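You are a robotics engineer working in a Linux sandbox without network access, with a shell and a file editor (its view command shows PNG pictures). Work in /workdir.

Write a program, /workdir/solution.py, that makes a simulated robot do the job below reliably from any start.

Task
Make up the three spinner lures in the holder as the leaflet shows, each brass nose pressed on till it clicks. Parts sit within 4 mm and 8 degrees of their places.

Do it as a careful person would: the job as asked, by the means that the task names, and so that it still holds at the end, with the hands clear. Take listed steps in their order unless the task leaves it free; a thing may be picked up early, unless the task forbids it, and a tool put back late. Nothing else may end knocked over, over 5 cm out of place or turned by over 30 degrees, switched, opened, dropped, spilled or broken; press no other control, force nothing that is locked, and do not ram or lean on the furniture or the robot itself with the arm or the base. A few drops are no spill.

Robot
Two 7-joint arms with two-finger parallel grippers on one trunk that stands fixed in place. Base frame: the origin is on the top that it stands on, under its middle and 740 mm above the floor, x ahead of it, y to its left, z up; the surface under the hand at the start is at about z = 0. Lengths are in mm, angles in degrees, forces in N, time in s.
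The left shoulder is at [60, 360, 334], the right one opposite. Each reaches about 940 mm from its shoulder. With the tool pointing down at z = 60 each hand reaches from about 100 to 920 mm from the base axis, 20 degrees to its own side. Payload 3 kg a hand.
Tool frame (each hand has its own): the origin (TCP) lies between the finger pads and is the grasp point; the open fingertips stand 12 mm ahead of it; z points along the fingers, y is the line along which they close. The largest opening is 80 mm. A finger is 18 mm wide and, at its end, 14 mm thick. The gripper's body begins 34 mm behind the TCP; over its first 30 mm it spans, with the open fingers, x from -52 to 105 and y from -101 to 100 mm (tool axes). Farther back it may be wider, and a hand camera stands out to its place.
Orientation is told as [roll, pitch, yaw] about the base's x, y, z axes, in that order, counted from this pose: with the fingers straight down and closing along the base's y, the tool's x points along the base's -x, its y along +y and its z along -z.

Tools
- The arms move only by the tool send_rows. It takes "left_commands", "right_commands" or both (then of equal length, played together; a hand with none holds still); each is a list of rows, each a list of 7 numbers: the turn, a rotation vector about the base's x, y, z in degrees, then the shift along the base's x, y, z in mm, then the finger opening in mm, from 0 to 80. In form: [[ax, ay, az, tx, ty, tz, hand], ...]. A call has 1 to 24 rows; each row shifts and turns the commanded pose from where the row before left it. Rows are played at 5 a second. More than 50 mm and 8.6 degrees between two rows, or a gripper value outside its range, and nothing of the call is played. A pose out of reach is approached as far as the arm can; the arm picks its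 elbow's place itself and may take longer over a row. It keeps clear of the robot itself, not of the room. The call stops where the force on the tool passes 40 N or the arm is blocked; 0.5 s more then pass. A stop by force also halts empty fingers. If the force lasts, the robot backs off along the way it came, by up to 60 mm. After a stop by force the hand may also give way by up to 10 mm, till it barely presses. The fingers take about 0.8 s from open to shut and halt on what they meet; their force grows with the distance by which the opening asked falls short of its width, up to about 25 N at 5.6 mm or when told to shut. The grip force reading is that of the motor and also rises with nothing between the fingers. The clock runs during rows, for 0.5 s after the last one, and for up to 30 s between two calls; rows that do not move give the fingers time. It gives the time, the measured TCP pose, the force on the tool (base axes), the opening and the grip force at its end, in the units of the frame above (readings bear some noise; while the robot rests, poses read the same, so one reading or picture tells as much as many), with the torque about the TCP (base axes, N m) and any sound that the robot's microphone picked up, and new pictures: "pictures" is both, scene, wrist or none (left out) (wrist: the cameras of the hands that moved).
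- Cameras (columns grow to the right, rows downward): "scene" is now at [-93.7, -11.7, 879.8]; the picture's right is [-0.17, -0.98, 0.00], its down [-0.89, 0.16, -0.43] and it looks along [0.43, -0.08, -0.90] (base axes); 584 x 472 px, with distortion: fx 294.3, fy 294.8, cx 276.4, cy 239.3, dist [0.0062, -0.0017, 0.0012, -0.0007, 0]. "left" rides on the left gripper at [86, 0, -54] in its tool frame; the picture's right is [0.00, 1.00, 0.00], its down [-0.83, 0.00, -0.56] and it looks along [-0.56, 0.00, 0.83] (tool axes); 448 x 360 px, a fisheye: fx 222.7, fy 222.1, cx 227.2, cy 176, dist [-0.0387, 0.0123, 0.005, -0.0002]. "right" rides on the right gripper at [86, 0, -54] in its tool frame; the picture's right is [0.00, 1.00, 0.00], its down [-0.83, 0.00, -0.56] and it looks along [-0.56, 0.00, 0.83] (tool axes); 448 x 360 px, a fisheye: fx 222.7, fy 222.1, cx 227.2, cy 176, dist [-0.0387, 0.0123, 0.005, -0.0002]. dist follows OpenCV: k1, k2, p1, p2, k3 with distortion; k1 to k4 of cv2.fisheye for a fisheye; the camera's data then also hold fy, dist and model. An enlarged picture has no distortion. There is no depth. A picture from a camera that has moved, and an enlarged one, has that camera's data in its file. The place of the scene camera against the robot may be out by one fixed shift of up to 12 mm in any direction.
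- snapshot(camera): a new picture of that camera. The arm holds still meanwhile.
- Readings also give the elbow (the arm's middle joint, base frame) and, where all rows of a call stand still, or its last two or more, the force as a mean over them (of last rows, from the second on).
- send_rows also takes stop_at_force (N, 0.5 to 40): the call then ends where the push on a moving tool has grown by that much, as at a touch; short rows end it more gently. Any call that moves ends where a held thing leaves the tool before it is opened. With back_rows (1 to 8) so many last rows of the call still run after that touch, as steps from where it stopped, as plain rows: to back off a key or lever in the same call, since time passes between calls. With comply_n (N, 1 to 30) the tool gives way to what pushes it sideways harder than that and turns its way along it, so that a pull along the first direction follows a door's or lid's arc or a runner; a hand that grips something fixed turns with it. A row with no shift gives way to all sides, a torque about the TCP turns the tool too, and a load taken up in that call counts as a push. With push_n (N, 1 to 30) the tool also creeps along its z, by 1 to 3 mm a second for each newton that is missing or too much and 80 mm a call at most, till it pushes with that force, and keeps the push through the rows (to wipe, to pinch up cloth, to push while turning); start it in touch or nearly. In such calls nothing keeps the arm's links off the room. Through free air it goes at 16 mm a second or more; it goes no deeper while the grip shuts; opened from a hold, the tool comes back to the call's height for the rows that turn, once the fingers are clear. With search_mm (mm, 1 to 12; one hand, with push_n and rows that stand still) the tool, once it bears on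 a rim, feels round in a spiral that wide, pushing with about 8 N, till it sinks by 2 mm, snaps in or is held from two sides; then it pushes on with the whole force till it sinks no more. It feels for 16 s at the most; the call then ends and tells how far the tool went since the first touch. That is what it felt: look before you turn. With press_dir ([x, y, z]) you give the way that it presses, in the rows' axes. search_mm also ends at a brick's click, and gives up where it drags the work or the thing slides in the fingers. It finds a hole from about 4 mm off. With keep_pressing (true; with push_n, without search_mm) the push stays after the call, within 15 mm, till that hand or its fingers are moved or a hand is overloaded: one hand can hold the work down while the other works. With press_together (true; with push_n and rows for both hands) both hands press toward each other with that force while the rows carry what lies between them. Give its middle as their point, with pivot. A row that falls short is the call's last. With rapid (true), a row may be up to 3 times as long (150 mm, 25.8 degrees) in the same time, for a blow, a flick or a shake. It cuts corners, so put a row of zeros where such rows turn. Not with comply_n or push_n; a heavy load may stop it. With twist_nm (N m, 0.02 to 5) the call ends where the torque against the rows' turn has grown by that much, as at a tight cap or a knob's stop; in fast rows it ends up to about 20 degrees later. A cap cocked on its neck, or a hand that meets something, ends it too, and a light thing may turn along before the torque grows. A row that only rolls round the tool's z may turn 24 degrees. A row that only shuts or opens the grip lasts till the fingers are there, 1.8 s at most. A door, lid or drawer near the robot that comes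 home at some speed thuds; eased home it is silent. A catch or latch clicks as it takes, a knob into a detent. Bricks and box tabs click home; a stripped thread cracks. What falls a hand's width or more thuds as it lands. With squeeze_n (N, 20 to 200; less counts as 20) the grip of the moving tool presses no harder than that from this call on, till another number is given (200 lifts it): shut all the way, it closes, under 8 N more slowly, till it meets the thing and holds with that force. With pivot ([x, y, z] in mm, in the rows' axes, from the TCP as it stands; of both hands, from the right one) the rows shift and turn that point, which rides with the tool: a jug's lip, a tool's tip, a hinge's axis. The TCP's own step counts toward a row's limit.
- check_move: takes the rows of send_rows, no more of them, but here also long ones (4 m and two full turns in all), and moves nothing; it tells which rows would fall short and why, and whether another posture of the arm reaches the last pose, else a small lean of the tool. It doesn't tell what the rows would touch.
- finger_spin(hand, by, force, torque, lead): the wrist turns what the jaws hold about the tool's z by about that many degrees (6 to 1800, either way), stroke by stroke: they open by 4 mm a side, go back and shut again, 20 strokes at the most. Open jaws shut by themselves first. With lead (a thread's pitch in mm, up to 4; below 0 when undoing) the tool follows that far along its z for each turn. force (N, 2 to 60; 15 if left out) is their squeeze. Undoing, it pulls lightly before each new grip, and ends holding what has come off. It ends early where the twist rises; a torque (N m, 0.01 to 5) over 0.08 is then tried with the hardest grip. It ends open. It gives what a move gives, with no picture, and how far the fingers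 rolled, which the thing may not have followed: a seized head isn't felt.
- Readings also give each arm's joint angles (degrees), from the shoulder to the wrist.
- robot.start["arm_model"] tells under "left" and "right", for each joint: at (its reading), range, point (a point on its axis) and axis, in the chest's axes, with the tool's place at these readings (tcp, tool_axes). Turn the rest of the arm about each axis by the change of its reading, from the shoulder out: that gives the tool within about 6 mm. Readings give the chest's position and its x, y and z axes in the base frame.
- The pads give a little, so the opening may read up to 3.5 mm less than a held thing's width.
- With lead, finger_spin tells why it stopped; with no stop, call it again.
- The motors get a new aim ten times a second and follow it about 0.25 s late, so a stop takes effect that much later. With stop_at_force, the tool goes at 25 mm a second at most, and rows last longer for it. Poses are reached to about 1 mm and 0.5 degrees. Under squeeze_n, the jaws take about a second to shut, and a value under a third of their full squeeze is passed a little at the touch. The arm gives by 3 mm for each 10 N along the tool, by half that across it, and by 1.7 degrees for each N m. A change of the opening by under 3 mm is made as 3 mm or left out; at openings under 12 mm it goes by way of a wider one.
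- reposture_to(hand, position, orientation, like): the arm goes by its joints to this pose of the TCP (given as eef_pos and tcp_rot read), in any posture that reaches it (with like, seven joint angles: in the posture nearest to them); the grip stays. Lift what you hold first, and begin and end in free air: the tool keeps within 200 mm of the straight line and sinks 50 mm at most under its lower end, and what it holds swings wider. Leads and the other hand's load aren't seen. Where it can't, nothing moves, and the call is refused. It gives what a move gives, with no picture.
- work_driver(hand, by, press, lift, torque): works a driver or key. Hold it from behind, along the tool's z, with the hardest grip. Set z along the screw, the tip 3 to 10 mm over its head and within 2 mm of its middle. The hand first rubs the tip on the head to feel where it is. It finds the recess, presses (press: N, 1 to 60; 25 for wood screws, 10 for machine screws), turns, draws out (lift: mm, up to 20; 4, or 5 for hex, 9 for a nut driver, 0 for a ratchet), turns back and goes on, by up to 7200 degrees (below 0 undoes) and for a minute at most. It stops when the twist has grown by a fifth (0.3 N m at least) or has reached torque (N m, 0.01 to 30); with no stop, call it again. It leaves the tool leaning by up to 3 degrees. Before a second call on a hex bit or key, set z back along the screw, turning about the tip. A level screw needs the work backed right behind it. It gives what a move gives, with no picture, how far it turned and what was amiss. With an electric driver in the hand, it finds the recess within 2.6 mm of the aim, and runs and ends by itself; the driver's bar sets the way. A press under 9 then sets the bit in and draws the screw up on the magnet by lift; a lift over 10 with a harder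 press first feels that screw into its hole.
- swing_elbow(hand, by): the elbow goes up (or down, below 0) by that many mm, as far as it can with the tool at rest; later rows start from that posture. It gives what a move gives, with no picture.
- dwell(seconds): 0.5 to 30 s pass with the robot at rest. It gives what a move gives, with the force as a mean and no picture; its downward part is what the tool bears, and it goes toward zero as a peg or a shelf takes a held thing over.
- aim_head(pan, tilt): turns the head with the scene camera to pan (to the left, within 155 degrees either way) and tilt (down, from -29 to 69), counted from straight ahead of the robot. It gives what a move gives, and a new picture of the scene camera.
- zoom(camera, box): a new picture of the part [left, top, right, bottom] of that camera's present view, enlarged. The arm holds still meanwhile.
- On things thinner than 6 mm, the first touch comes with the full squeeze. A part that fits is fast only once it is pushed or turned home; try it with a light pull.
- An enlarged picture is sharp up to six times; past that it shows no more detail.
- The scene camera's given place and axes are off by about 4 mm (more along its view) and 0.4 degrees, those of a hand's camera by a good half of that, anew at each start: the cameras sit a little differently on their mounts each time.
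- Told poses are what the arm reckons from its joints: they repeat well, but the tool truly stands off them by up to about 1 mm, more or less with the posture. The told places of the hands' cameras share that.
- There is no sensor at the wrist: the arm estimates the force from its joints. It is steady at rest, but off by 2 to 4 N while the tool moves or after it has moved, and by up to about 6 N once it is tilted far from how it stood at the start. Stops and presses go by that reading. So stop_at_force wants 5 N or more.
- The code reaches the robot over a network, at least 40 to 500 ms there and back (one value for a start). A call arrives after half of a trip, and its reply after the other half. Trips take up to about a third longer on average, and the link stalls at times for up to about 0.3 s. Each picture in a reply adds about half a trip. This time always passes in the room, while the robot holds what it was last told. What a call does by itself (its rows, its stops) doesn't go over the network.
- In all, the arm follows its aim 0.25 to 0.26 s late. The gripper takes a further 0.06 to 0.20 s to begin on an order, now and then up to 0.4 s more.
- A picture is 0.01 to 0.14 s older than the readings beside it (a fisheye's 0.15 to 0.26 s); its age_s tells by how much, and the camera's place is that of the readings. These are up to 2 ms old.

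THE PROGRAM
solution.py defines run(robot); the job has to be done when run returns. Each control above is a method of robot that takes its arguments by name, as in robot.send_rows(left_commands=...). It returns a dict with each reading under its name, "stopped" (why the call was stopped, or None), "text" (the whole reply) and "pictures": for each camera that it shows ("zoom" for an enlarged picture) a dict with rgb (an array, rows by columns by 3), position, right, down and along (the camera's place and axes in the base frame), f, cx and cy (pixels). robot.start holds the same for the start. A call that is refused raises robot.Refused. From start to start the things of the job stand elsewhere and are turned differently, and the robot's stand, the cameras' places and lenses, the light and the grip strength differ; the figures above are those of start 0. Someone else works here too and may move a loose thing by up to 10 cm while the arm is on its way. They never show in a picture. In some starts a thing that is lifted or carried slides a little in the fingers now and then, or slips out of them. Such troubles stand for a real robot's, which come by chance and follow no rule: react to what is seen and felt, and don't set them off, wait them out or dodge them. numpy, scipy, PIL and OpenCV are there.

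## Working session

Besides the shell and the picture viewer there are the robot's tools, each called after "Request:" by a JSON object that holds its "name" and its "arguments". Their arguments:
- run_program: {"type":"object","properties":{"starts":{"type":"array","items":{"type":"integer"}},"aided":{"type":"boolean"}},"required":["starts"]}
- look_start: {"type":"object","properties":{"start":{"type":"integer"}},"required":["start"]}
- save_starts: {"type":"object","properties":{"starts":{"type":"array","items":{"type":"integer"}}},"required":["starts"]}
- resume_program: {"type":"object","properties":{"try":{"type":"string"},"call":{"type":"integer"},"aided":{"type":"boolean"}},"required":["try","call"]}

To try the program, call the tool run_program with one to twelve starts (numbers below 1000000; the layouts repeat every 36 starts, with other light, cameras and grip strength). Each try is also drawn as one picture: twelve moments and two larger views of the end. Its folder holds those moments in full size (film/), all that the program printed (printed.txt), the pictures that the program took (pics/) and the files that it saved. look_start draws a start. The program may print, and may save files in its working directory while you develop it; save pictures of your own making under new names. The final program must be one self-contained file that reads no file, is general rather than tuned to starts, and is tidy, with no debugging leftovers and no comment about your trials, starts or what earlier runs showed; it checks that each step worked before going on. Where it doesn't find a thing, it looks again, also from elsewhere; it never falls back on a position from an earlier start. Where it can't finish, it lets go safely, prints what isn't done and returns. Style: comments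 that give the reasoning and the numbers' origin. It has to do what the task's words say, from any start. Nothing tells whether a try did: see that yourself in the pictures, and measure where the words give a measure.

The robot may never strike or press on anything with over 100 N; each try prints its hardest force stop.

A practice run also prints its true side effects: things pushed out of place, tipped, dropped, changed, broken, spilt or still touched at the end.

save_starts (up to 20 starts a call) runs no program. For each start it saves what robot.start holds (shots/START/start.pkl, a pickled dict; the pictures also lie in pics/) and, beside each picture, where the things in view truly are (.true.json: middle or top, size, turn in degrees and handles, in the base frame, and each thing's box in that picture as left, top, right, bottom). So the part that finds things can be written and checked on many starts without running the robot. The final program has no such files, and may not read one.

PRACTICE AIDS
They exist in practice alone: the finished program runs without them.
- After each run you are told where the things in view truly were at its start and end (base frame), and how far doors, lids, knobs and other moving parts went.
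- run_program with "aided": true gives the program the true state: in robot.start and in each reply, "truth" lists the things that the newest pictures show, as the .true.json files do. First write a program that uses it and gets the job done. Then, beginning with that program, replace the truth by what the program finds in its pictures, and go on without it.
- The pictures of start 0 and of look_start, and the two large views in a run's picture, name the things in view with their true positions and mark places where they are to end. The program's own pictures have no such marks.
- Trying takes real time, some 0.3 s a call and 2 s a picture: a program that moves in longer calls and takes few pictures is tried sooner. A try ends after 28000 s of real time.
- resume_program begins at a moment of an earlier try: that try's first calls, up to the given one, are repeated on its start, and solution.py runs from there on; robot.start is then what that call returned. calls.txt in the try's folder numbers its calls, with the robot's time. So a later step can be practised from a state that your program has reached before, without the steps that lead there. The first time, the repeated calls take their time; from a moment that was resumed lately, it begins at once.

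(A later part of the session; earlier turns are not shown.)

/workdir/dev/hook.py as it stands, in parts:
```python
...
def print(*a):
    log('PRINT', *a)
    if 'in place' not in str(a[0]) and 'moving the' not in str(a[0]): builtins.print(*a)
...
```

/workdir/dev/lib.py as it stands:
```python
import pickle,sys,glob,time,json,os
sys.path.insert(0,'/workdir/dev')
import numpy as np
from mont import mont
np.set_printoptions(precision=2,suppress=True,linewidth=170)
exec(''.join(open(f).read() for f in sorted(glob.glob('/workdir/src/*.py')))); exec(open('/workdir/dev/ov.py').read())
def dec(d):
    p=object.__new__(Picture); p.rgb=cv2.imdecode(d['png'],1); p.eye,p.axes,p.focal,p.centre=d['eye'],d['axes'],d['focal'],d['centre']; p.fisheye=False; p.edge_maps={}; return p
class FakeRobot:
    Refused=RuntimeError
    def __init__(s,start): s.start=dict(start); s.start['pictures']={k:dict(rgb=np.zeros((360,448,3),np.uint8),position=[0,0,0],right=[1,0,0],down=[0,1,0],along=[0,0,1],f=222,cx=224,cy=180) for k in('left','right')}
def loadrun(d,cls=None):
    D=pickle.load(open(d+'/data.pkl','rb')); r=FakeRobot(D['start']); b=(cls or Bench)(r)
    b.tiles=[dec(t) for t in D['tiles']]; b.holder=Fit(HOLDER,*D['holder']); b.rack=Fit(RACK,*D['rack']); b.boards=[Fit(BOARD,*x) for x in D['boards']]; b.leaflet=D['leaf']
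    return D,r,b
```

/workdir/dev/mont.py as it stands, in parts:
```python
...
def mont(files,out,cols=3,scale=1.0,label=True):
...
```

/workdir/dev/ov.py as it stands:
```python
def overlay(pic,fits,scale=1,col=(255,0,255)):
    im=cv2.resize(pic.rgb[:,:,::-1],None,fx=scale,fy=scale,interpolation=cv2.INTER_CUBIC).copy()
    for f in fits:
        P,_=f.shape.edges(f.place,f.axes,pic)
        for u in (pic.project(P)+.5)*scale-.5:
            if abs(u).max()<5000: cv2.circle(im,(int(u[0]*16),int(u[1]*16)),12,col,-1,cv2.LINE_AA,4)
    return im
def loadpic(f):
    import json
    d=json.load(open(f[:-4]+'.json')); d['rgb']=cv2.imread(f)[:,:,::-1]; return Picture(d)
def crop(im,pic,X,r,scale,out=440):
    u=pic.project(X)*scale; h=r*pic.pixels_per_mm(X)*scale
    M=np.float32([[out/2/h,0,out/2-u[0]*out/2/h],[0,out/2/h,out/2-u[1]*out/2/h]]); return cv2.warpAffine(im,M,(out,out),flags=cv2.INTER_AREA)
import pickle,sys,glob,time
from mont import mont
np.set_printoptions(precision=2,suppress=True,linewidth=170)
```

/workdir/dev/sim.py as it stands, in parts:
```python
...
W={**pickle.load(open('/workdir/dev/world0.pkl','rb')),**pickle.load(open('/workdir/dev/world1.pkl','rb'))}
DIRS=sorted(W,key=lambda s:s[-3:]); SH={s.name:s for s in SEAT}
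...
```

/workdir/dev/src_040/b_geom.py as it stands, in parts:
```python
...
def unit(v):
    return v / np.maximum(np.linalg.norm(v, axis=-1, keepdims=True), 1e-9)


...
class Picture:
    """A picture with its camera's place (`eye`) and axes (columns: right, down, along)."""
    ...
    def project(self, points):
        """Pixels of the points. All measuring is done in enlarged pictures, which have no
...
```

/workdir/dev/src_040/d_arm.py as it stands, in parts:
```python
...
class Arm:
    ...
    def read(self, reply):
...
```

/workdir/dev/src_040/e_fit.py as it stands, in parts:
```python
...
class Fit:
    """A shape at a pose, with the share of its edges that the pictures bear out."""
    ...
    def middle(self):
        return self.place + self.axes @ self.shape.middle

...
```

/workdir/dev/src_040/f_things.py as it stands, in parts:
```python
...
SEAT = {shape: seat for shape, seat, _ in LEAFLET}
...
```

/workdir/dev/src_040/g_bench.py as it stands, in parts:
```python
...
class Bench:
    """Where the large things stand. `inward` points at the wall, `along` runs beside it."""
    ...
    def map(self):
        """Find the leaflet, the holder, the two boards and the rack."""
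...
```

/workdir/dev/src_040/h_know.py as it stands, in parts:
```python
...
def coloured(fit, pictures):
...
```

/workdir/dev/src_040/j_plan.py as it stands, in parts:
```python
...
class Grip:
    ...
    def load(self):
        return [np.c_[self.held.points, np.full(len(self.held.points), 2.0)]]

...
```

Request:
{"name": "run_program", "arguments": {"starts": [373], "aided": true}}

```text
start 373: the program ran to its end; ended at 33 s after 17 calls; force stops 1, the hardest at 40 N; side effects: none; picture: runs/041_start373/film.png
truly, at the start (base frame, mm): yellow lure body middle [380.0, -110.0, 49.0], turned -50.0 degrees; big red bead middle [289.0, -262.0, 7.0], turned -3.0 degrees; gold propeller middle [191.0, 41.0, 17.0], turned -122.0 degrees; green lure body middle [313.0, -31.0, 49.0], turned -50.0 degrees; big orange bead middle [115.0, -99.0, 7.0], turned 17.0 degrees; silver propeller middle [385.0, -7.0, 5.0], turned -27.0 degrees; small white bead middle [262.0, -400.0, 6.0], turned 106.0 degrees; blue lure body middle [347.0, -70.0, 49.0], turned -50.0 degrees; big pink bead middle [279.0, 56.0, 7.0], turned -179.0 degrees; gold propeller middle [148.0, 108.0, 17.0], turned -171.0 degrees; brass nose middle [555.0, -388.0, 7.0], turned -129.0 degrees; brass nose middle [225.0, 17.0, 19.0], turned -9.0 degrees; brass nose middle [543.0, -209.0, 7.0], turned -94.0 degrees; leaflet middle [560.0, 9.0, 133.0], turned -44.0 degrees; bead board middle [477.0, -279.0, 9.0], turned -45.0 degrees; lure body rack middle [347.0, -70.0, 9.0], turned -50.0 degrees
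truly, at the end (base frame, mm): yellow lure body middle [380.0, -110.0, 49.0], turned -50.0 degrees; big red bead middle [289.0, -262.0, 7.0], turned -3.0 degrees; gold propeller middle [191.0, 41.0, 17.0], turned -122.0 degrees; small black bead middle [239.0, 137.0, 6.0], turned 98.0 degrees; green lure body middle [313.0, -31.0, 49.0], turned -50.0 degrees; big orange bead middle [115.0, -99.0, 7.0], turned 17.0 degrees; silver propeller middle [385.0, -7.0, 5.0], turned -27.0 degrees; small white bead middle [262.0, -400.0, 6.0], turned 106.0 degrees; blue lure body middle [347.0, -70.0, 49.0], turned -50.0 degrees; big pink bead middle [279.0, 56.0, 7.0], turned -179.0 degrees; gold propeller middle [148.0, 108.0, 17.0], turned -171.0 degrees; brass nose middle [555.0, -388.0, 7.0], turned -129.0 degrees; brass nose middle [225.0, 17.0, 19.0], turned -9.0 degrees; brass nose middle [543.0, -209.0, 7.0], turned -94.0 degrees
(380, 0, 450) 180 -35 [[  38.24862635    2.53466889    0.14841873   97.7807274    21.89265789
   107.18416266 -140.2171374 ]] [0.92023193]
(330, 250, 420) 215 -40 [[   5.59976896  -30.13515716   -1.65411511  136.0770771    24.19232624
   105.47879712 -140.68486075]] [1.46392758]
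the left arm stopped (left hand): the force on the tool passed its limit at 40 N (the readings are from after the stop); the commanded pose is now the measured one
(-230, 330, 420) -80 -45 [[155.26033957 -50.89271114  35.000109   148.604251   -18.20603661
   83.70011319 100.6374201 ]] [24.12603383]
no clear way for the left arm
(-230, 300, 420) -80 0 [[148.8559676  -50.65146762  14.00216159 147.33937796  10.87315991
   82.59355805  76.43726104]] [9.49154247]
no clear way for the left arm
(-250, 250, 250) -70 -30 [[149.37428925 -31.08870399  25.10734168 161.52435451 -20.6980832
   54.77572855 113.76111997]] [36.01988956]
no clear way for the left arm
(-350, 230, 420) -40 -30 [[ 164.          -11.30275137    6.87964888  117.72172702  -20.58381039
    94.21877903 -209.        ]] [inf]
```

```bash
cd /workdir && ls runs/041_start373/pics/*.png && cat runs/041_start373/calls.txt | cut -c1-220 && cat dev/mont.py && python - <<'EOF'
import sys,glob,cv2,numpy as np
fs=sorted(glob.glob('/workdir/runs/041_start373/pics/*.png'))[3:]
ims=[cv2.resize(cv2.imread(f),(584,472)) for f in fs]
while len(ims)%3: ims.append(np.zeros_like(ims[0]))
cv2.imwrite('/workdir/v/a.png',np.vstack([np.hstack(ims[i:i+3]) for i in range(0,len(ims),3)]))
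EOF
```

```text
runs/041_start373/pics/000_left.png
runs/041_start373/pics/000_right.png
runs/041_start373/pics/000_scene.png
runs/041_start373/pics/013_left.png
runs/041_start373/pics/017_scene.png
runs/041_start373/pics/018_scene.png
runs/041_start373/pics/019_scene.png
runs/041_start373/pics/020_scene.png
1 1.4 s send_rows
2 2.6 s send_rows
3 4.3 s reposture_to
4 5.8 s reposture_to
5 7.2 s send_rows
6 8.4 s send_rows
7 10.2 s reposture_to
8 12.6 s reposture_to
9 15.1 s reposture_to
10 17.5 s reposture_to
11 17.6 s snapshot
12 19.0 s reposture_to
13 20.2 s reposture_to
14 24.9 s aim_head
15 27.1 s aim_head
16 31.0 s aim_head
17 33.2 s aim_head
import sys,cv2,numpy as np
def mont(files,out,cols=3,scale=1.0,label=True):
    ims=[cv2.imread(f) if isinstance(f,str) else f for f in files]
    h=max(i.shape[0] for i in ims); w=max(i.shape[1] for i in ims)
    rows=(len(ims)+cols-1)//cols
    M=np.zeros((rows*h,cols*w,3),np.uint8)
    for k,i in enumerate(ims):
        r,c=divmod(k,cols); M[r*h:r*h+i.shape[0],c*w:c*w+i.shape[1]]=i
        if label and isinstance(files[k],str): cv2.putText(M,files[k].split('/')[-1][:-4],(c*w+3,r*h+14),0,0.5,(0,255,255),1)
    if scale!=1: M=cv2.resize(M,None,fx=scale,fy=scale,interpolation=cv2.INTER_AREA if scale<1 else cv2.INTER_CUBIC)
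    cv2.imwrite(out,M)
if __name__=='__main__':
    mont(sys.argv[4:],sys.argv[1],int(sys.argv[2]),float(sys.argv[3]))
```

View /workdir/v/a.png

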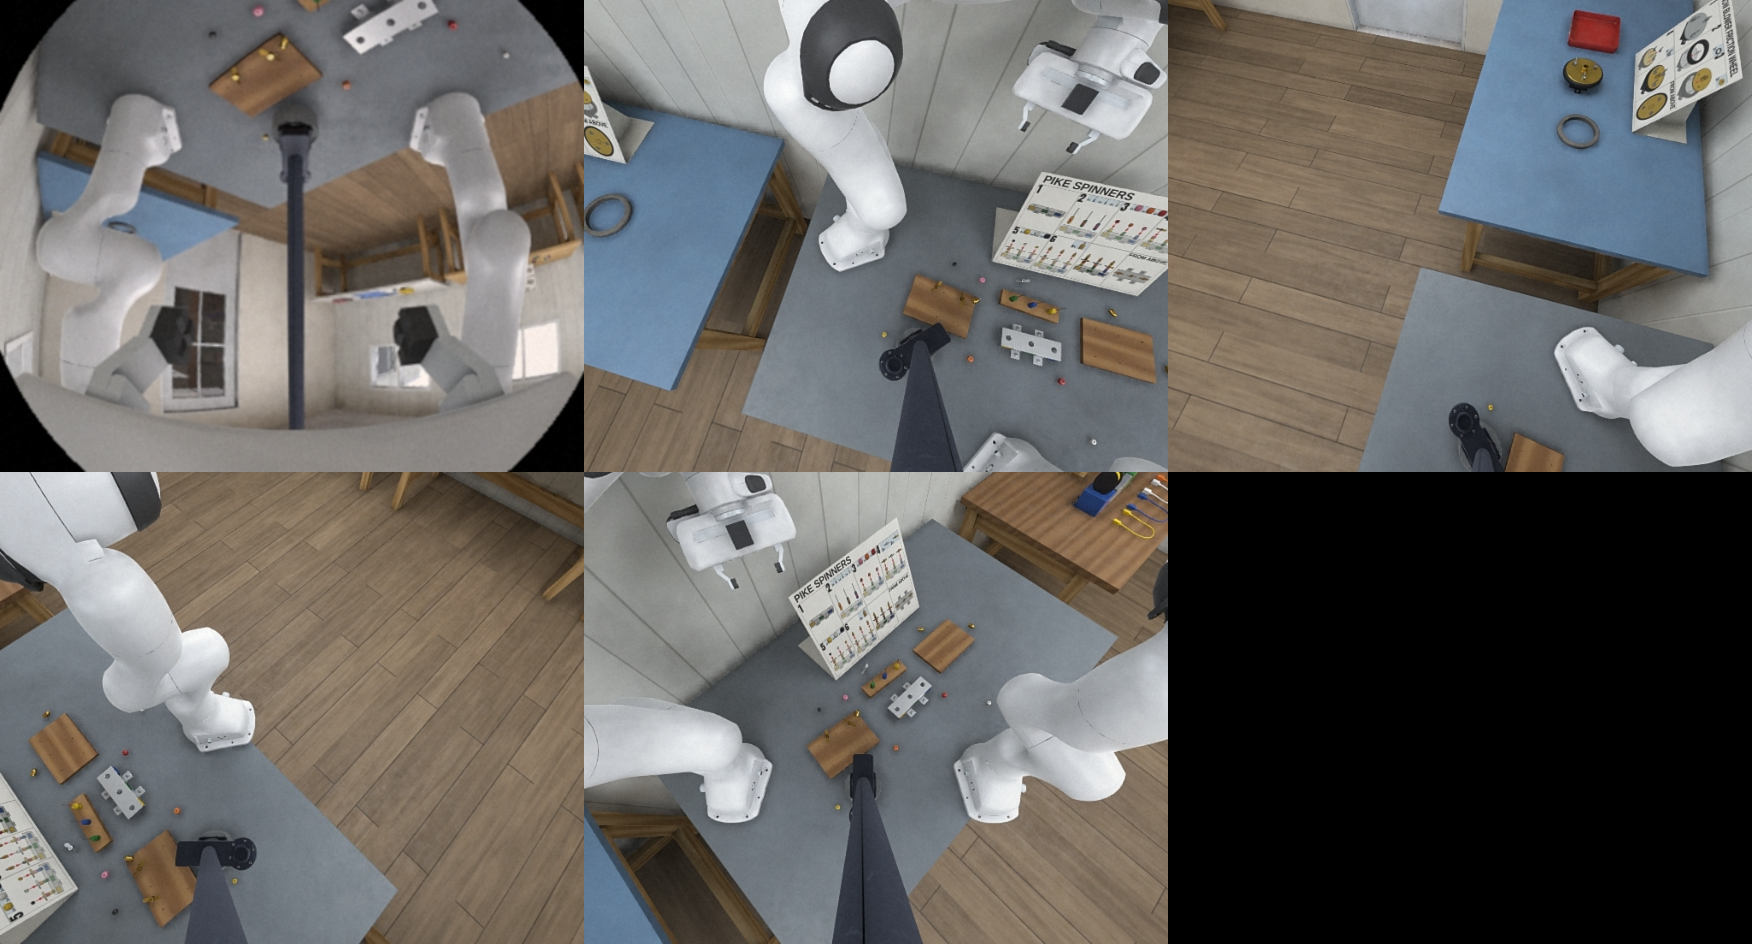

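```bash
cd /workdir && python - <<'EOF'
import json,cv2,numpy as np
np.set_printoptions(precision=2,suppress=True)
for n in ('013_left','017_scene','018_scene','019_scene','020_scene'):
    j=json.load(open(f'runs/041_start373/pics/{n}.json')); print(n,j)
ims=[]
for n,box in (('017_scene',(270,280,430,472)),('018_scene',(250,370,380,472)),('019_scene',(150,330,290,472)),('020_scene',(210,260,350,472))):
    im=cv2.imread(f'runs/041_start373/pics/{n}.png')[box[1]:box[3],box[0]:box[2]]
    im=cv2.resize(im,None,fx=4,fy=4,interpolation=cv2.INTER_CUBIC); im=np.clip((im/255.)**.6*255,0,255).astype(np.uint8); ims.append(im)
import sys; sys.path.insert(0,'dev'); from mont import mont
mont(ims,'v/a.png',4)
EOF
```

```text
013_left {'position': [481.7, -0.6, 444.7], 'right': [-0.0002, -1.0, 0.0001], 'down': [-0.355, 0.0002, 0.9349], 'along': [-0.9349, 0.0002, -0.355], 'f': 222.7, 'cx': 227.2, 'cy': 176.0, 'fy': 222.1, 'dist': [-0.0387, 0.0123, 0.005, -0.0002], 'model': 'fisheye', 'age_s': 0.199}
017_scene {'position': [-129.7, 52.7, 874.9], 'right': [0.8656, -0.5007, 0.0001], 'down': [-0.4664, -0.8063, -0.3638], 'along': [0.1822, 0.3148, -0.9315], 'f': 294.1, 'cx': 276.4, 'cy': 239.3, 'fy': 294.6, 'dist': [0.0062, -0.0017, 0.0012, -0.0007, 0], 'model': 'radial', 'age_s': 0.023}
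018_scene {'position': [-212.8, 30.4, 874.9], 'right': [0.4995, 0.8663, 0.0001], 'down': [0.807, -0.4652, -0.3637], 'along': [-0.3151, 0.1818, -0.9315], 'f': 294.1, 'cx': 276.4, 'cy': 239.3, 'fy': 294.6, 'dist': [0.0062, -0.0017, 0.0012, -0.0007, 0], 'model': 'radial', 'age_s': 0.015}
019_scene {'position': [-160.1, -60.7, 874.8], 'right': [-1.0, -0.0003, -0.0001], 'down': [-0.0002, 0.9321, -0.3623], 'along': [0.0002, -0.3623, -0.9321], 'f': 294.1, 'cx': 276.4, 'cy': 239.3, 'fy': 294.6, 'dist': [0.0062, -0.0017, 0.0012, -0.0007, 0], 'model': 'radial', 'age_s': 0.023}
020_scene {'position': [-99.4, 0.1, 874.9], 'right': [0.0009, -1.0, 0.0], 'down': [-0.9319, -0.0009, -0.3626], 'along': [0.3626, 0.0004, -0.9319], 'f': 294.1, 'cx': 276.4, 'cy': 239.3, 'fy': 294.6, 'dist': [0.0062, -0.0017, 0.0012, -0.0007, 0], 'model': 'radial', 'age_s': 0.035}
```

View /workdir/v/a.png

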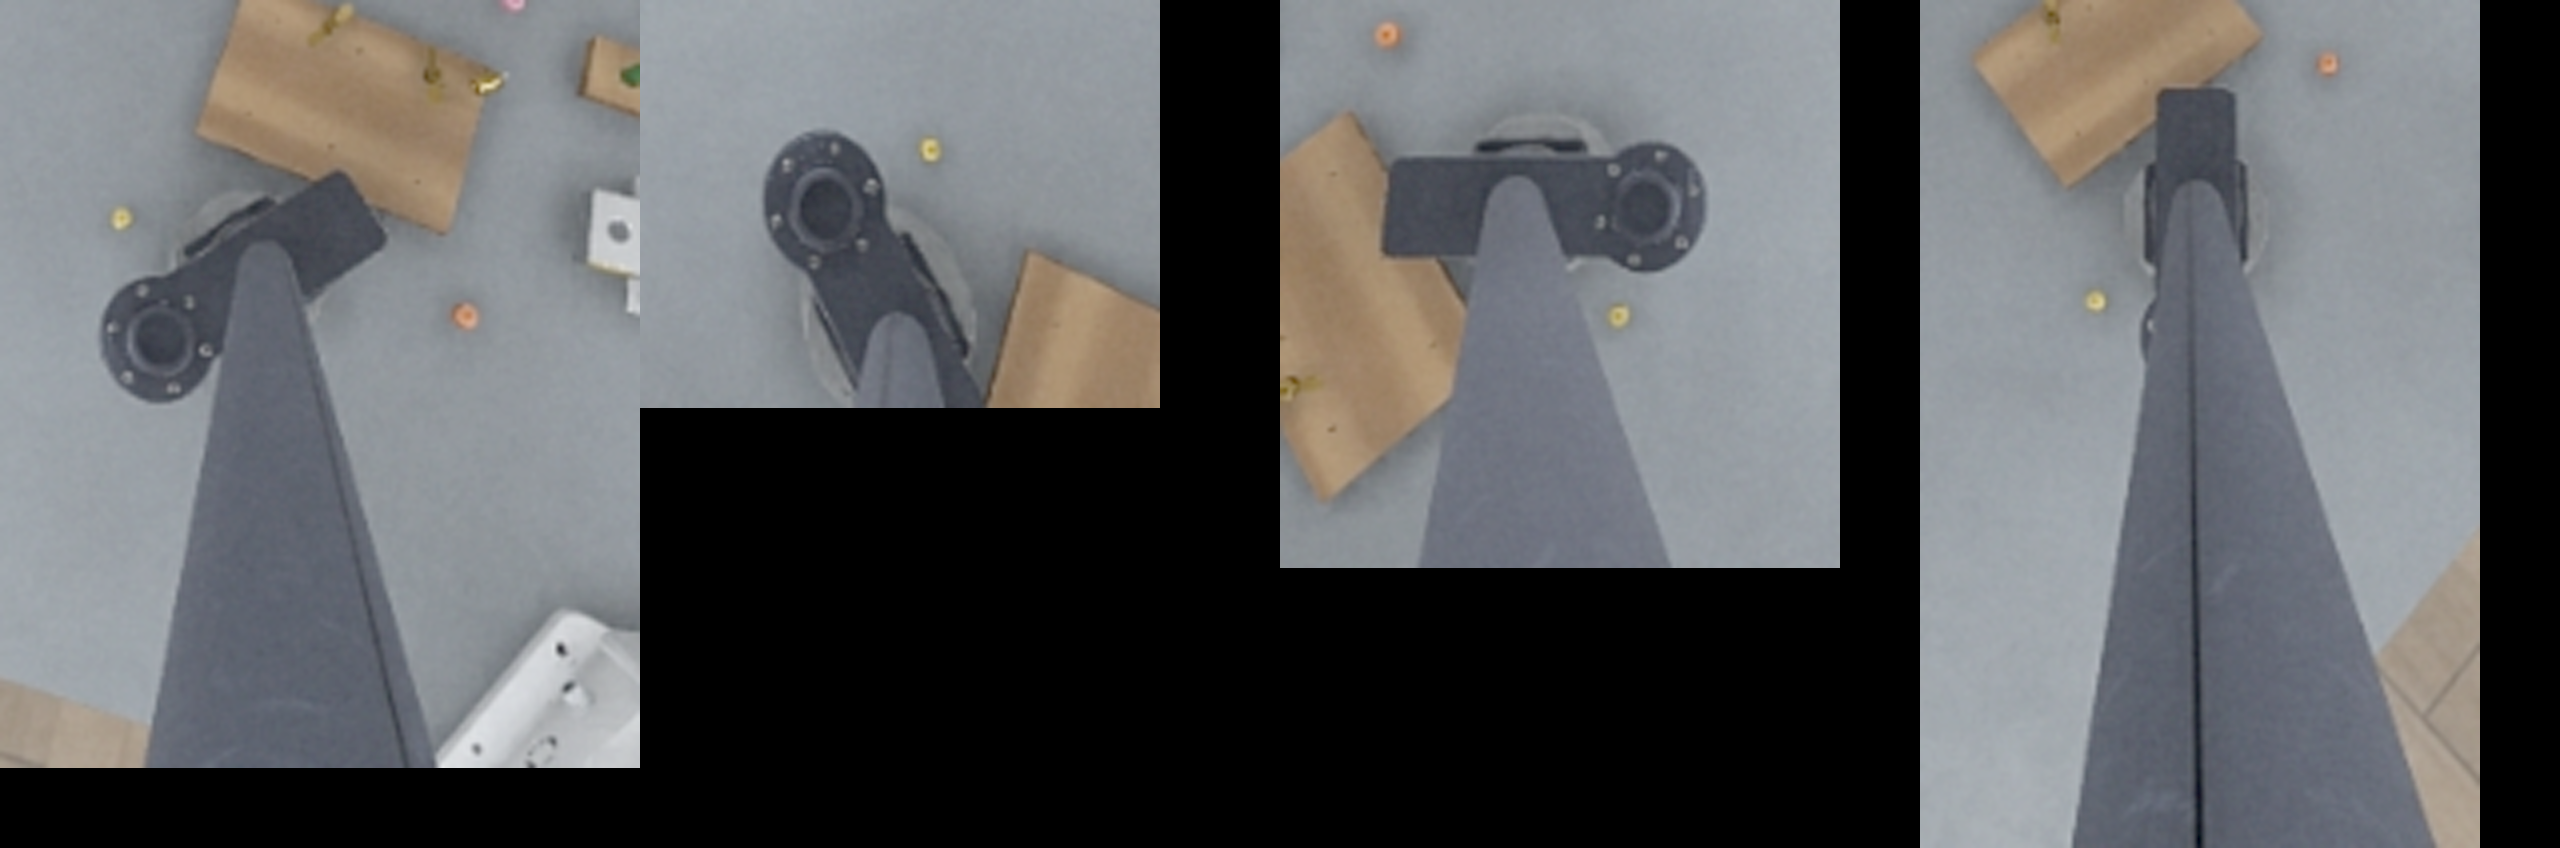

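```bash
cd /workdir && cat > dev/t_mast.py <<'EOF'
exec(open('/workdir/dev/lib.py').read())
def pic(n):
    j=json.load(open(f'runs/041_start373/pics/{n}.json')); j['rgb']=cv2.imread(f'runs/041_start373/pics/{n}.png')[...,::-1]; return Picture(j)
P={n:pic(n+'_scene') for n in('017','018','019','020')}; L=pic('013_left')
O={'017':(270,280,0),'018':(250,370,640),'019':(150,330,1280),'020':(210,260,1920)}
def px(n,u,v): o=O[n]; return np.array([o[0]+(u-o[2]+.5)/4-.5,o[1]+(v+.5)/4-.5])
def tri(obs): r=least_squares(lambda X:np.ravel([P[n].project(X)-px(n,u,v) for n,u,v in obs]),[0,0,50.]); return r.x,r.fun
print('disc',tri([('017',160,340),('018',825,205),('019',1648,207)]))
print('bead',tri([('017',121,218),('018',931,149),('019',1619,316),('020',2095,301)]))
print('bar front L',tri([('017',340,170),('019',1382,256),('020',2158,88)]))
print('bar front R',tri([('017',388,243),('019',1393,157),('020',2235,88)]))
# mast edges
E=[('017',236,275),('017',147,765),('017',297,275),('017',437,760),('019',1484,215),('019',1421,565),('019',1553,215),('019',1670,565),('020',2167,215),('020',2073,845),('020',2230,215),('020',2437,845)]
def f(v):
    a=np.array([v[0],v[1],100.]); d=unit(np.array([v[2],v[1],830.])-a); out=[]
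    for n,u,w in E:
        p=P[n]; ray=unit(p.axes@np.r_[(px(n,u,w)-p.centre)/p.focal,1]); out.append(abs((p.eye-a)@unit(np.cross(ray,d)))-v[3])
    return out
r=least_squares(f,[0,0,-160,20]); print(r.x,r.fun)
EOF
python dev/t_mast.py
```

```text
disc (array([-77.34,  -2.48, 140.45]), array([-1.53, -0.19, -1.38,  0.03, -1.89,  0.16]))
bead (array([-51.52,  65.78,  39.83]), array([-0.93,  0.19, -1.42,  0.08, -1.55, -0.25, -1.24,  0.  ]))
bar front L (array([ 70.72,  20.82, 133.19]), array([-0.59,  0.15, -1.28, -0.91, -0.76,  0.87]))
bar front R (array([ 74.24, -29.36, 120.83]), array([-0.59,  0.2 , -1.12, -0.77, -0.6 ,  0.63]))
[   5.09   -6.55 -157.82   16.19] [-0.49 -1.64  2.74  2.24 -2.97 -3.07  1.5  -0.7   1.99  0.57  0.85 -1.  ]
```

```bash
cd /workdir && cat > dev/t_lay.py <<'EOF'
src=open('/workdir/dev/sim.py').read().split("if __name__")[0]; exec(src)
for i,d in enumerate(DIRS):
    w=W[d]; b=Bench(FakeRobot(LITE[d]['start'])); h=w['big'][0][0]
    P=np.array([p for n,p,a,m,_ in w['parts']]); n=P@b.inward; al=P@b.along
    k=np.argmin(np.hypot(P[:,0],P[:,1]))
    builtins.print(i,d[-8:],'side',b.side,'holder n %.0f w %.0f'%(h@b.inward,h@b.along),'parts',len(P),'n %.0f..%.0f w %.0f..%.0f'%(n.min(),n.max(),al.min(),al.max()),'nearest mast',P[k].round())
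EOF
python dev/t_lay.py
```

```text
0 start108 side 1 holder n 89 w 400 parts 15 n -15..290 w 83..802 nearest mast [ 48. -70.   0.]
1 start109 side 1 holder n 89 w 400 parts 15 n 44..285 w 77..641 nearest mast [105.  -3.   0.]
2 start110 side -1 holder n 90 w 399 parts 15 n -51..312 w 141..757 nearest mast [262. -63.   0.]
3 start111 side 1 holder n 90 w 399 parts 14 n -41..264 w 50..724 nearest mast [  69. -127.    0.]
4 start112 side -1 holder n 90 w 400 parts 14 n -25..278 w 147..696 nearest mast [242. 142.   6.]
5 start113 side -1 holder n 90 w 399 parts 15 n -61..269 w 165..763 nearest mast [149.  94.   6.]
6 start114 side 1 holder n 90 w 400 parts 14 n -5..260 w 23..729 nearest mast [102.  69.   6.]
7 start115 side 1 holder n 89 w 400 parts 14 n -62..335 w 23..768 nearest mast [116. -61.   0.]
8 start116 side -1 holder n 89 w 400 parts 15 n -68..300 w 187..674 nearest mast [232. 137.   6.]
9 start117 side 1 holder n 89 w 400 parts 15 n 27..279 w 155..732 nearest mast [141. -85.   0.]
10 start118 side 1 holder n 90 w 399 parts 13 n -2..273 w 132..743 nearest mast [277.  90.   0.]
11 start119 side 1 holder n 91 w 400 parts 14 n 18..300 w 153..781 nearest mast [248.  32.  12.]
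12 start120 side -1 holder n 90 w 400 parts 13 n 30..279 w 56..784 nearest mast [141. -61.  18.]
13 start121 side 1 holder n 89 w 300 parts 12 n 11..266 w 29..665 nearest mast [115. -99.   0.]
14 start122 side 1 holder n 89 w 400 parts 13 n 6..268 w 75..771 nearest mast [223. 117.   6.]
15 start123 side -1 holder n 90 w 400 parts 15 n -42..305 w 154..640 nearest mast [142.  75.  12.]
16 start124 side -1 holder n 90 w 401 parts 15 n -48..227 w -2..759 nearest mast [ 145. -149.    0.]
17 start125 side 1 holder n 89 w 400 parts 15 n -29..218 w 85..648 nearest mast [116. -40.   0.]
18 start126 side -1 holder n 91 w 400 parts 15 n 15..276 w 20..742 nearest mast [83. 62.  6.]
19 start127 side 1 holder n 90 w 401 parts 13 n 7..303 w 115..745 nearest mast [296. 133.   0.]
```

```bash
cd /workdir && grep -n "PRINT" runs/040_start333/log.txt | grep -v "in place" | head -20; grep -n -B8 -A14 "not in the fingers" runs/040_start333/log.txt | cut -c1-230 | head -60; grep -h "not in the fingers\|slipped from" runs/0[23]*/log.txt runs/040*/log.txt | sed 's/.*PRINT//' | sort | uniq -c
```

```text
38:[184 302s] PRINT moving the black small bead to where there is more room
264:[834 1425s] PRINT the nose is not in the fingers
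308:[1123 1920s] PRINT no room to take the brass nose
348:[1201 2063s] PRINT no room to take the brass nose
351:[1201 2063s] PRINT no room to take the brass nose
354:[1201 2063s] PRINT no room to take the brass nose
357:[1201 2063s] PRINT no room to take the brass nose
358:[1204 2076s] PRINT The yellow lure is done.
359:[1204 2076s] PRINT The green lure is done.
360:[1204 2076s] PRINT The blue lure is not done: no room to take the brass nose.
256-[805 1369s]  choose False (24.7, 'left cost 20 room 15.0 yaw -119 tilt -30 at [236.27 -42.07  28.39] q [  66.   15.    0.  146.   91.   23. -139.]') 1s
257-[805 1369s]  pick nose 24.7 left cost 20 room 15.0 yaw -119 tilt -30 at [236.27 -42.07  28.39] q [  66.   15.    0.  146.   91.   23. -139.]
258-[813 1385s]   gap 12.1 held [-5.02  0.04 14.02]
259-[818 1398s]   let go at [237.4 -38.8  28. ] F [-1.4  1.4  4.1] gap 12.1 tilt 50 part [242.7  -33.54  15.11] tilt 10
260-[820 1402s]  choose True (24.7, 'left cost 11 room 15.0 yaw -45 tilt 12 at [243.98 -32.19  27.11] q [ 65.  17.  -0. 142.   7.  33.  13.]') 1s
261-[826 1409s]  inspect left nw [150. 195.] brass nose share 0.80 at [242.36 -34.87  12.  ] tilt 0.0 yaw 57 | ('brass nose', array([ 0.36,  0.13, -0.57]), 0) 1s
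262-[826 1409s]  choose True (24.7, 'left cost 11 room 14.3 yaw -75 tilt 12 at [242.36 -34.87  27.11] q [ 66.  17.  -0. 141.  -3.  34.  -6.]') 0s
263-[826 1409s]  pick nose 24.7 left cost 11 room 14.3 yaw -75 tilt 12 at [242.36 -34.87  27.11] q [ 66.  17.  -0. 141.  -3.  34.  -6.]
264:[834 1425s] PRINT the nose is not in the fingers
265-[835 1427s] SWEEP 1
266-[843 1437s]  inspect left nw [-33. 192.] None 1s
267-[843 1437s] SURVEY
268-[855 1444s] HIDING ['nose']
269-[855 1444s] SWEEP 6
270-[863 1460s]  inspect left nw [128. 130.] None 1s
271-[865 1464s]    travel: no clear way for the right arm [-61. -10.   1. 125.   0.  65.  -0.] [ 73.  16.   0. 147.  -0.  17.  44.]
272-[873 1476s]  inspect left nw [178.  83.] None 5s
273-[882 1493s]  inspect left nw [110.  83.] None 4s
274-[888 1504s]  inspect left nw [ 76. 102.] None 2s
275-[900 1526s]  inspect right nw [ 98. 558.] None 4s
276-[906 1538s]  inspect right nw [149. 564.] None 4s
277-[911 1547s]  inspect right nw [197. 570.] None 3s
278-[918 1561s]  inspect right nw [141. 254.] None 3s
      4  the big bead is not in the fingers
     38  the body is not in the fingers
      6  the nose is not in the fingers
     14  the part has slipped from the fingers
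      4  the propeller is not in the fingers
      3  the small bead is not in the fingers
      1 [197 403s]    travel: the part has slipped from the fingers [ 60.  27.   0. 123.   0.  30.  35.] [ 54.  17.  -1. 146.   1.  17.   6.]
      1 [412 747s]    travel: the part has slipped from the fingers [ 49.  12.   2. 142.   6.  32. -69.] [  49.   11.   -0.  155.   16.   25. -161.]
      1 [432 701s]    travel: the part has slipped from the fingers [ 46.   9.   4. 160.  25.  21.  26.] [ 51.   8.  -1. 161.  27.  21.  24.]
      1 [479 772s]    travel: the part has slipped from the fingers [ 50.  12.   4. 129.  -1.  40.  43.] [  66.   25.   -0.  119.   -0.   37. -160.]
      1 [486 788s]    travel: the part has slipped from the fingers [ 54.  34.   0. 108.  -0.  37.  18.] [ 64.  15.   0. 149.  -0.  16. -70.]
      1 [701 1155s]    travel: the part has slipped from the fingers [  69.    8.    2.  160. -110.   40.  -17.] [  72.    8.   -0.  160. -112.   40.  -15.]
      1 [749 1235s]    travel: the part has slipped from the fingers [ 57.  14.   5. 148. 113.  34.  13.] [ 60.  14.   1. 153. 125.  41.  14.]
      1 [752 1326s]    travel: the part has slipped from the fingers [  56.   24.    1.  117.    6.   48. -148.] [  62.   35.   -0.   99.   13.   53. -131.]
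      1 [833 1663s]    travel: the part has slipped from the fingers [ 50.  39.   0. 106.   4.  36.   6.] [  54.   15.   -0.  150.   36.   21. -131.]
      1 [970 1645s]    travel: the part has slipped from the fingers [ 70.   9.   2. 140. -13.  40. -53.] [  66.   14.    1.  147.  106.   19. -142.]
```

```bash
cd /workdir && cat > dev/t_mis.py <<'EOF'
exec(open('/workdir/dev/lib.py').read())
from multiprocessing import Pool
SH={s.name:s for s in SEAT}
def one(f):
    out=[]
    try: S=pickle.load(open(f,'rb'))
    except Exception: return out
    for e in S:
        if e['kind']!='inspect' or not e['fit'] or e['fit'][0]=='body' or not e['truth']: continue
        fit=coloured(Fit(SH[e['fit'][0]],e['fit'][1],e['fit'][2]),[dec(p) for p in e['pics']])
        T=[t for t in e['truth'] if fit.shape.name.split()[-1] in t['name'] and 'board' not in t['name']]
        t=min(T,key=lambda t:np.linalg.norm(t['centre']-fit.middle),default=None)
        d=np.linalg.norm(t['centre']-fit.middle) if t else 999
        out.append((f.split('/')[-2],e['n'],fit.shape.name,round(e['fit'][3],2),round(min(fit.mismatch.values()),1),fit.colour,round(d),t and t['name'],fit.middle.round().tolist()))
    return out
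fs=sorted(glob.glob('/workdir/runs/03[0-9]*/save.pkl')+glob.glob('/workdir/runs/040*/save.pkl')+glob.glob('/workdir/runs/02[5-9]*/save.pkl'))
print(len(fs))
with Pool(4) as p: R=sum(p.map(one,fs),[])
pickle.dump(R,open('/workdir/dev/mis.pkl','wb'))
for n in SH:
    m=np.array([r[4] for r in R if r[2]==n and r[6]<8])
    if len(m): print(n,len(m),np.percentile(m,[50,90,99,99.8,100]))
print('far'); [print(r) for r in R if r[6]>=8]
print('high'); [print(r) for r in R if r[6]<8 and r[4]>12]
EOF
nproc; time python dev/t_mis.py
```

```text
2
54
big bead 304 [0.4  1.57 3.8  4.52 4.7 ]
propeller 383 [ 0.4   2.3   5.92  7.72 10.7 ]
small bead 309 [ 0.7   4.1   7.9  12.32 15.4 ]
nose 499 [0.4  3.12 5.41 6.5  6.6 ]
far
('026_start217', 798, 'nose', 0.65, np.float64(0.6), 'brass', 9, 'brass nose', [271.0, 68.0, 6.0])
('040_start333', 1123, 'nose', 0.62, np.float64(18.0), 'brass', 47, 'brass nose', [462.0, -158.0, 20.0])
('040_start337', 361, 'small bead', 0.58, np.float64(3.3), 'white', 116, 'big red bead', [275.0, -149.0, 25.0])
('040_start338', 784, 'nose', 0.58, np.float64(1.0), 'brass', 10, 'brass nose', [208.0, -48.0, 18.0])
high
('040_start333', 194, 'small bead', 0.83, np.float64(15.4), 'black', 1, 'small black bead', [297.0, -254.0, 6.0])
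real	0m23.735s
user	0m36.928s
sys	0m7.052s
```

```bash
cd /workdir && grep -n "PRINT" runs/040_start337/log.txt | cut -c1-150 | head -40; grep -n "pick propeller" runs/040_start337/log.txt | head -30 | cut -c1-200; cat dev/t337.py
```

```text
70:[422 645s] PRINT moving the white small bead to where there is more room
72:[431 673s] PRINT the small bead is no longer where it was
133:[793 1252s] PRINT yellow lure: yellow body in place
145:[830 1302s] PRINT green lure: green body in place
158:[867 1354s] PRINT blue lure: blue body in place
169:[903 1409s] PRINT yellow lure: red big bead in place
177:[909 1416s] PRINT no arm finds a way there
188:[949 1482s] PRINT green lure: orange big bead in place
199:[984 1537s] PRINT blue lure: pink big bead in place
218:[1036 1622s] PRINT yellow lure: gold propeller in place
237:[1104 1740s] PRINT green lure: silver propeller in place
244:[1127 1786s] PRINT the fingers missed the propeller
260:[1162 1862s] PRINT no arm finds a way there
359:[1397 2267s] PRINT yellow lure: black small bead in place
378:[1446 2346s] PRINT green lure: white small bead in place
405:[1507 2438s] PRINT yellow lure: brass nose in place
433:[1567 2532s] PRINT green lure: brass nose in place
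485:[1680 2740s] PRINT the propeller is no longer where it was
205:[991 1549s]  pick propeller 22.8 left cost 67 room 2.0 yaw -122 tilt -24 at [190.45  39.4   28.12] q [  70.    7.    0.  159.   94.   19. -143.]
211:[1011 1585s]  pick propeller 22.8 left cost 32 room 11.1 yaw 75 tilt -12 at [254.12  61.46  15.11] q [  47.   11.    9.  156.  -28.   24. -203.]
224:[1045 1641s]  pick propeller 46.6 right cost 109 room 7.1 yaw -118 tilt 36 at [385.07  -6.88  20.3 ] q [ 52.  22.  -2. 136. 148.  15.  22.]
230:[1076 1700s]  pick propeller 22.8 left cost 29 room 10.0 yaw -117 tilt -24 at [169.91  20.61  28.12] q [  76.    8.    1.  157.  104.   16. -142.]
243:[1118 1768s]  pick propeller 14.8 right cost 72 room 4.2 yaw 9 tilt -12 at [153.17 110.49  27.11] q [ 81.  19.  -3. 141. -34.  19. 101.]
250:[1141 1816s]  pick propeller 22 left cost 55 room 7.0 yaw -160 tilt -24 at [133.28 100.41  28.12] q [  72.   -1.   -0.  170.   69.   26. -155.]
258:[1162 1862s]  pick propeller 48.6 right cost 107 room 2.2 yaw -209 tilt -24 at [172.48  19.16  28.12] q [  72.   11.   -0.  152.   64.   26. -140.]
266:[1173 1884s]  pick propeller 22 left cost 39 room 15.0 yaw -120 tilt -30 at [169.36  21.42  28.39] q [  72.    7.    0.  158.  106.   23. -151.]
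274:[1191 1915s]  pick propeller 22 left cost 39 room 15.0 yaw -120 tilt -30 at [170.13  21.29  28.39] q [  72.    7.    0.  158.  106.   23. -151.]
282:[1207 1943s]  pick propeller 22 left cost 39 room 15.0 yaw -120 tilt -30 at [169.64  20.46  28.39] q [  72.    8.    0.  158.  106.   23. -151.]
290:[1225 1975s]  pick propeller 22 left cost 39 room 15.0 yaw -121 tilt -30 at [169.52  21.17  28.39] q [  72.    7.    0.  158.  105.   23. -151.]
298:[1243 2006s]  pick propeller 22 left cost 39 room 15.0 yaw -120 tilt -30 at [169.9   20.89  28.39] q [  72.    8.    0.  158.  107.   22. -151.]
306:[1259 2035s]  pick propeller 22 left cost 39 room 14.7 yaw -120 tilt -30 at [170.54  22.02  28.39] q [  72.    7.    0.  158.  105.   23. -151.]
314:[1277 2067s]  pick propeller 22 left cost 39 room 15.0 yaw -120 tilt -30 at [169.46  20.31  28.39] q [  72.    8.    0.  158.  106.   23. -151.]
322:[1295 2098s]  pick propeller 22 left cost 39 room 14.8 yaw -120 tilt -30 at [170.42  21.75  28.39] q [  72.    7.    0.  158.  106.   23. -151.]
330:[1313 2129s]  pick propeller 22 left cost 39 room 15.0 yaw -120 tilt -30 at [168.66  19.41  28.39] q [  72.    8.    0.  158.  107.   22. -151.]
338:[1331 2160s]  pick propeller 22 left cost 39 room 14.9 yaw -121 tilt -30 at [170.39  22.09  28.39] q [  72.    7.    0.  158.  105.   23. -151.]
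346:[1347 2189s]  pick propeller 22 left cost 39 room 15.0 yaw -119 tilt -30 at [169.39  20.9   28.39] q [  72.    7.    0.  158.  107.   22. -151.]
439:[1576 2550s]  pick propeller 22 left cost 39 room 15.0 yaw -121 tilt -30 at [169.49  20.48  28.39] q [  72.    8.    0.  158.  105.   23. -151.]
447:[1592 2580s]  pick propeller 22 left cost 39 room 15.0 yaw -120 tilt -30 at [170.07  20.92  28.39] q [  72.    8.    0.  158.  106.   23. -151.]
455:[1610 2613s]  pick propeller 22 left cost 39 room 15.0 yaw -119 tilt -30 at [169.4   21.63  28.39] q [  72.    7.    0.  158.  107.   22. -151.]
463:[1628 2645s]  pick propeller 22 left cost 39 room 15.0 yaw -121 tilt -30 at [169.43  21.08  28.39] q [  72.    7.    0.  158.  105.   23. -151.]
471:[1644 2677s]  pick propeller 22 left cost 39 room 15.0 yaw -120 tilt -30 at [169.82  20.64  28.39] q [  72.    8.    0.  158.  106.   22. -151.]
479:[1662 2709s]  pick propeller 22 left cost 39 room 14.8 yaw -119 tilt -30 at [170.33  21.87  28.39] q [  72.    7.    0.  158.  107.   22. -151.]
import sys; sys.argv=['x']
exec(open('/workdir/dev/sim.py').read().split("if __name__=='__main__'")[0])
R=Sim(DIRS[13],0); job=R.job=Job(R); sc=job.scout; sc.set_up(); sc.unsure=[]
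b=job.bench; builtins.print(b.holder.place)
for l in sc.lures:
    for sh in (BODY,BIG_BEAD)+((PROPELLER,) if l.mark<2 else ()): l.parts[sh]=Fit(sh,at_height(l.hole,SEAT[sh]),b.holder.axes)
S=pickle.load(open('/workdir/runs/040_start337/save.pkl','rb'))
e=[e for e in S if e['n']==1191][0]; prop=tinted(Fit(PROPELLER,e['fit'][1],e['fit'][2]),'gold'); builtins.print(prop.axes)
sc.parts=[p for p in R.parts if p.shape in (NOSE,SMALL_BEAD)]+[prop]; R.parts=list(sc.parts); R.on=sc.placed()
VERB=1
for arm in sc.arms:
    for g in distinct(takings(arm,prop,sc.obstacles(arm,[prop]),True))[:12]: builtins.print('%.1f'%g.width,pdesc(g.pose),'set %.0f'%least_set_down(g))
price,grip=job.way_to_shift(prop,sc.arms)
job.pick(prop,grip); arm=job.arm
for na in sc.arms:
    for rank,spot in enumerate(job.spots(job.grip.held,na)):
        ps=job.settings(spot,na,{}); p=min(ps,key=lambda p:p.price,default=None); builtins.print(na.side,rank,spot,p and pdesc(p))
```

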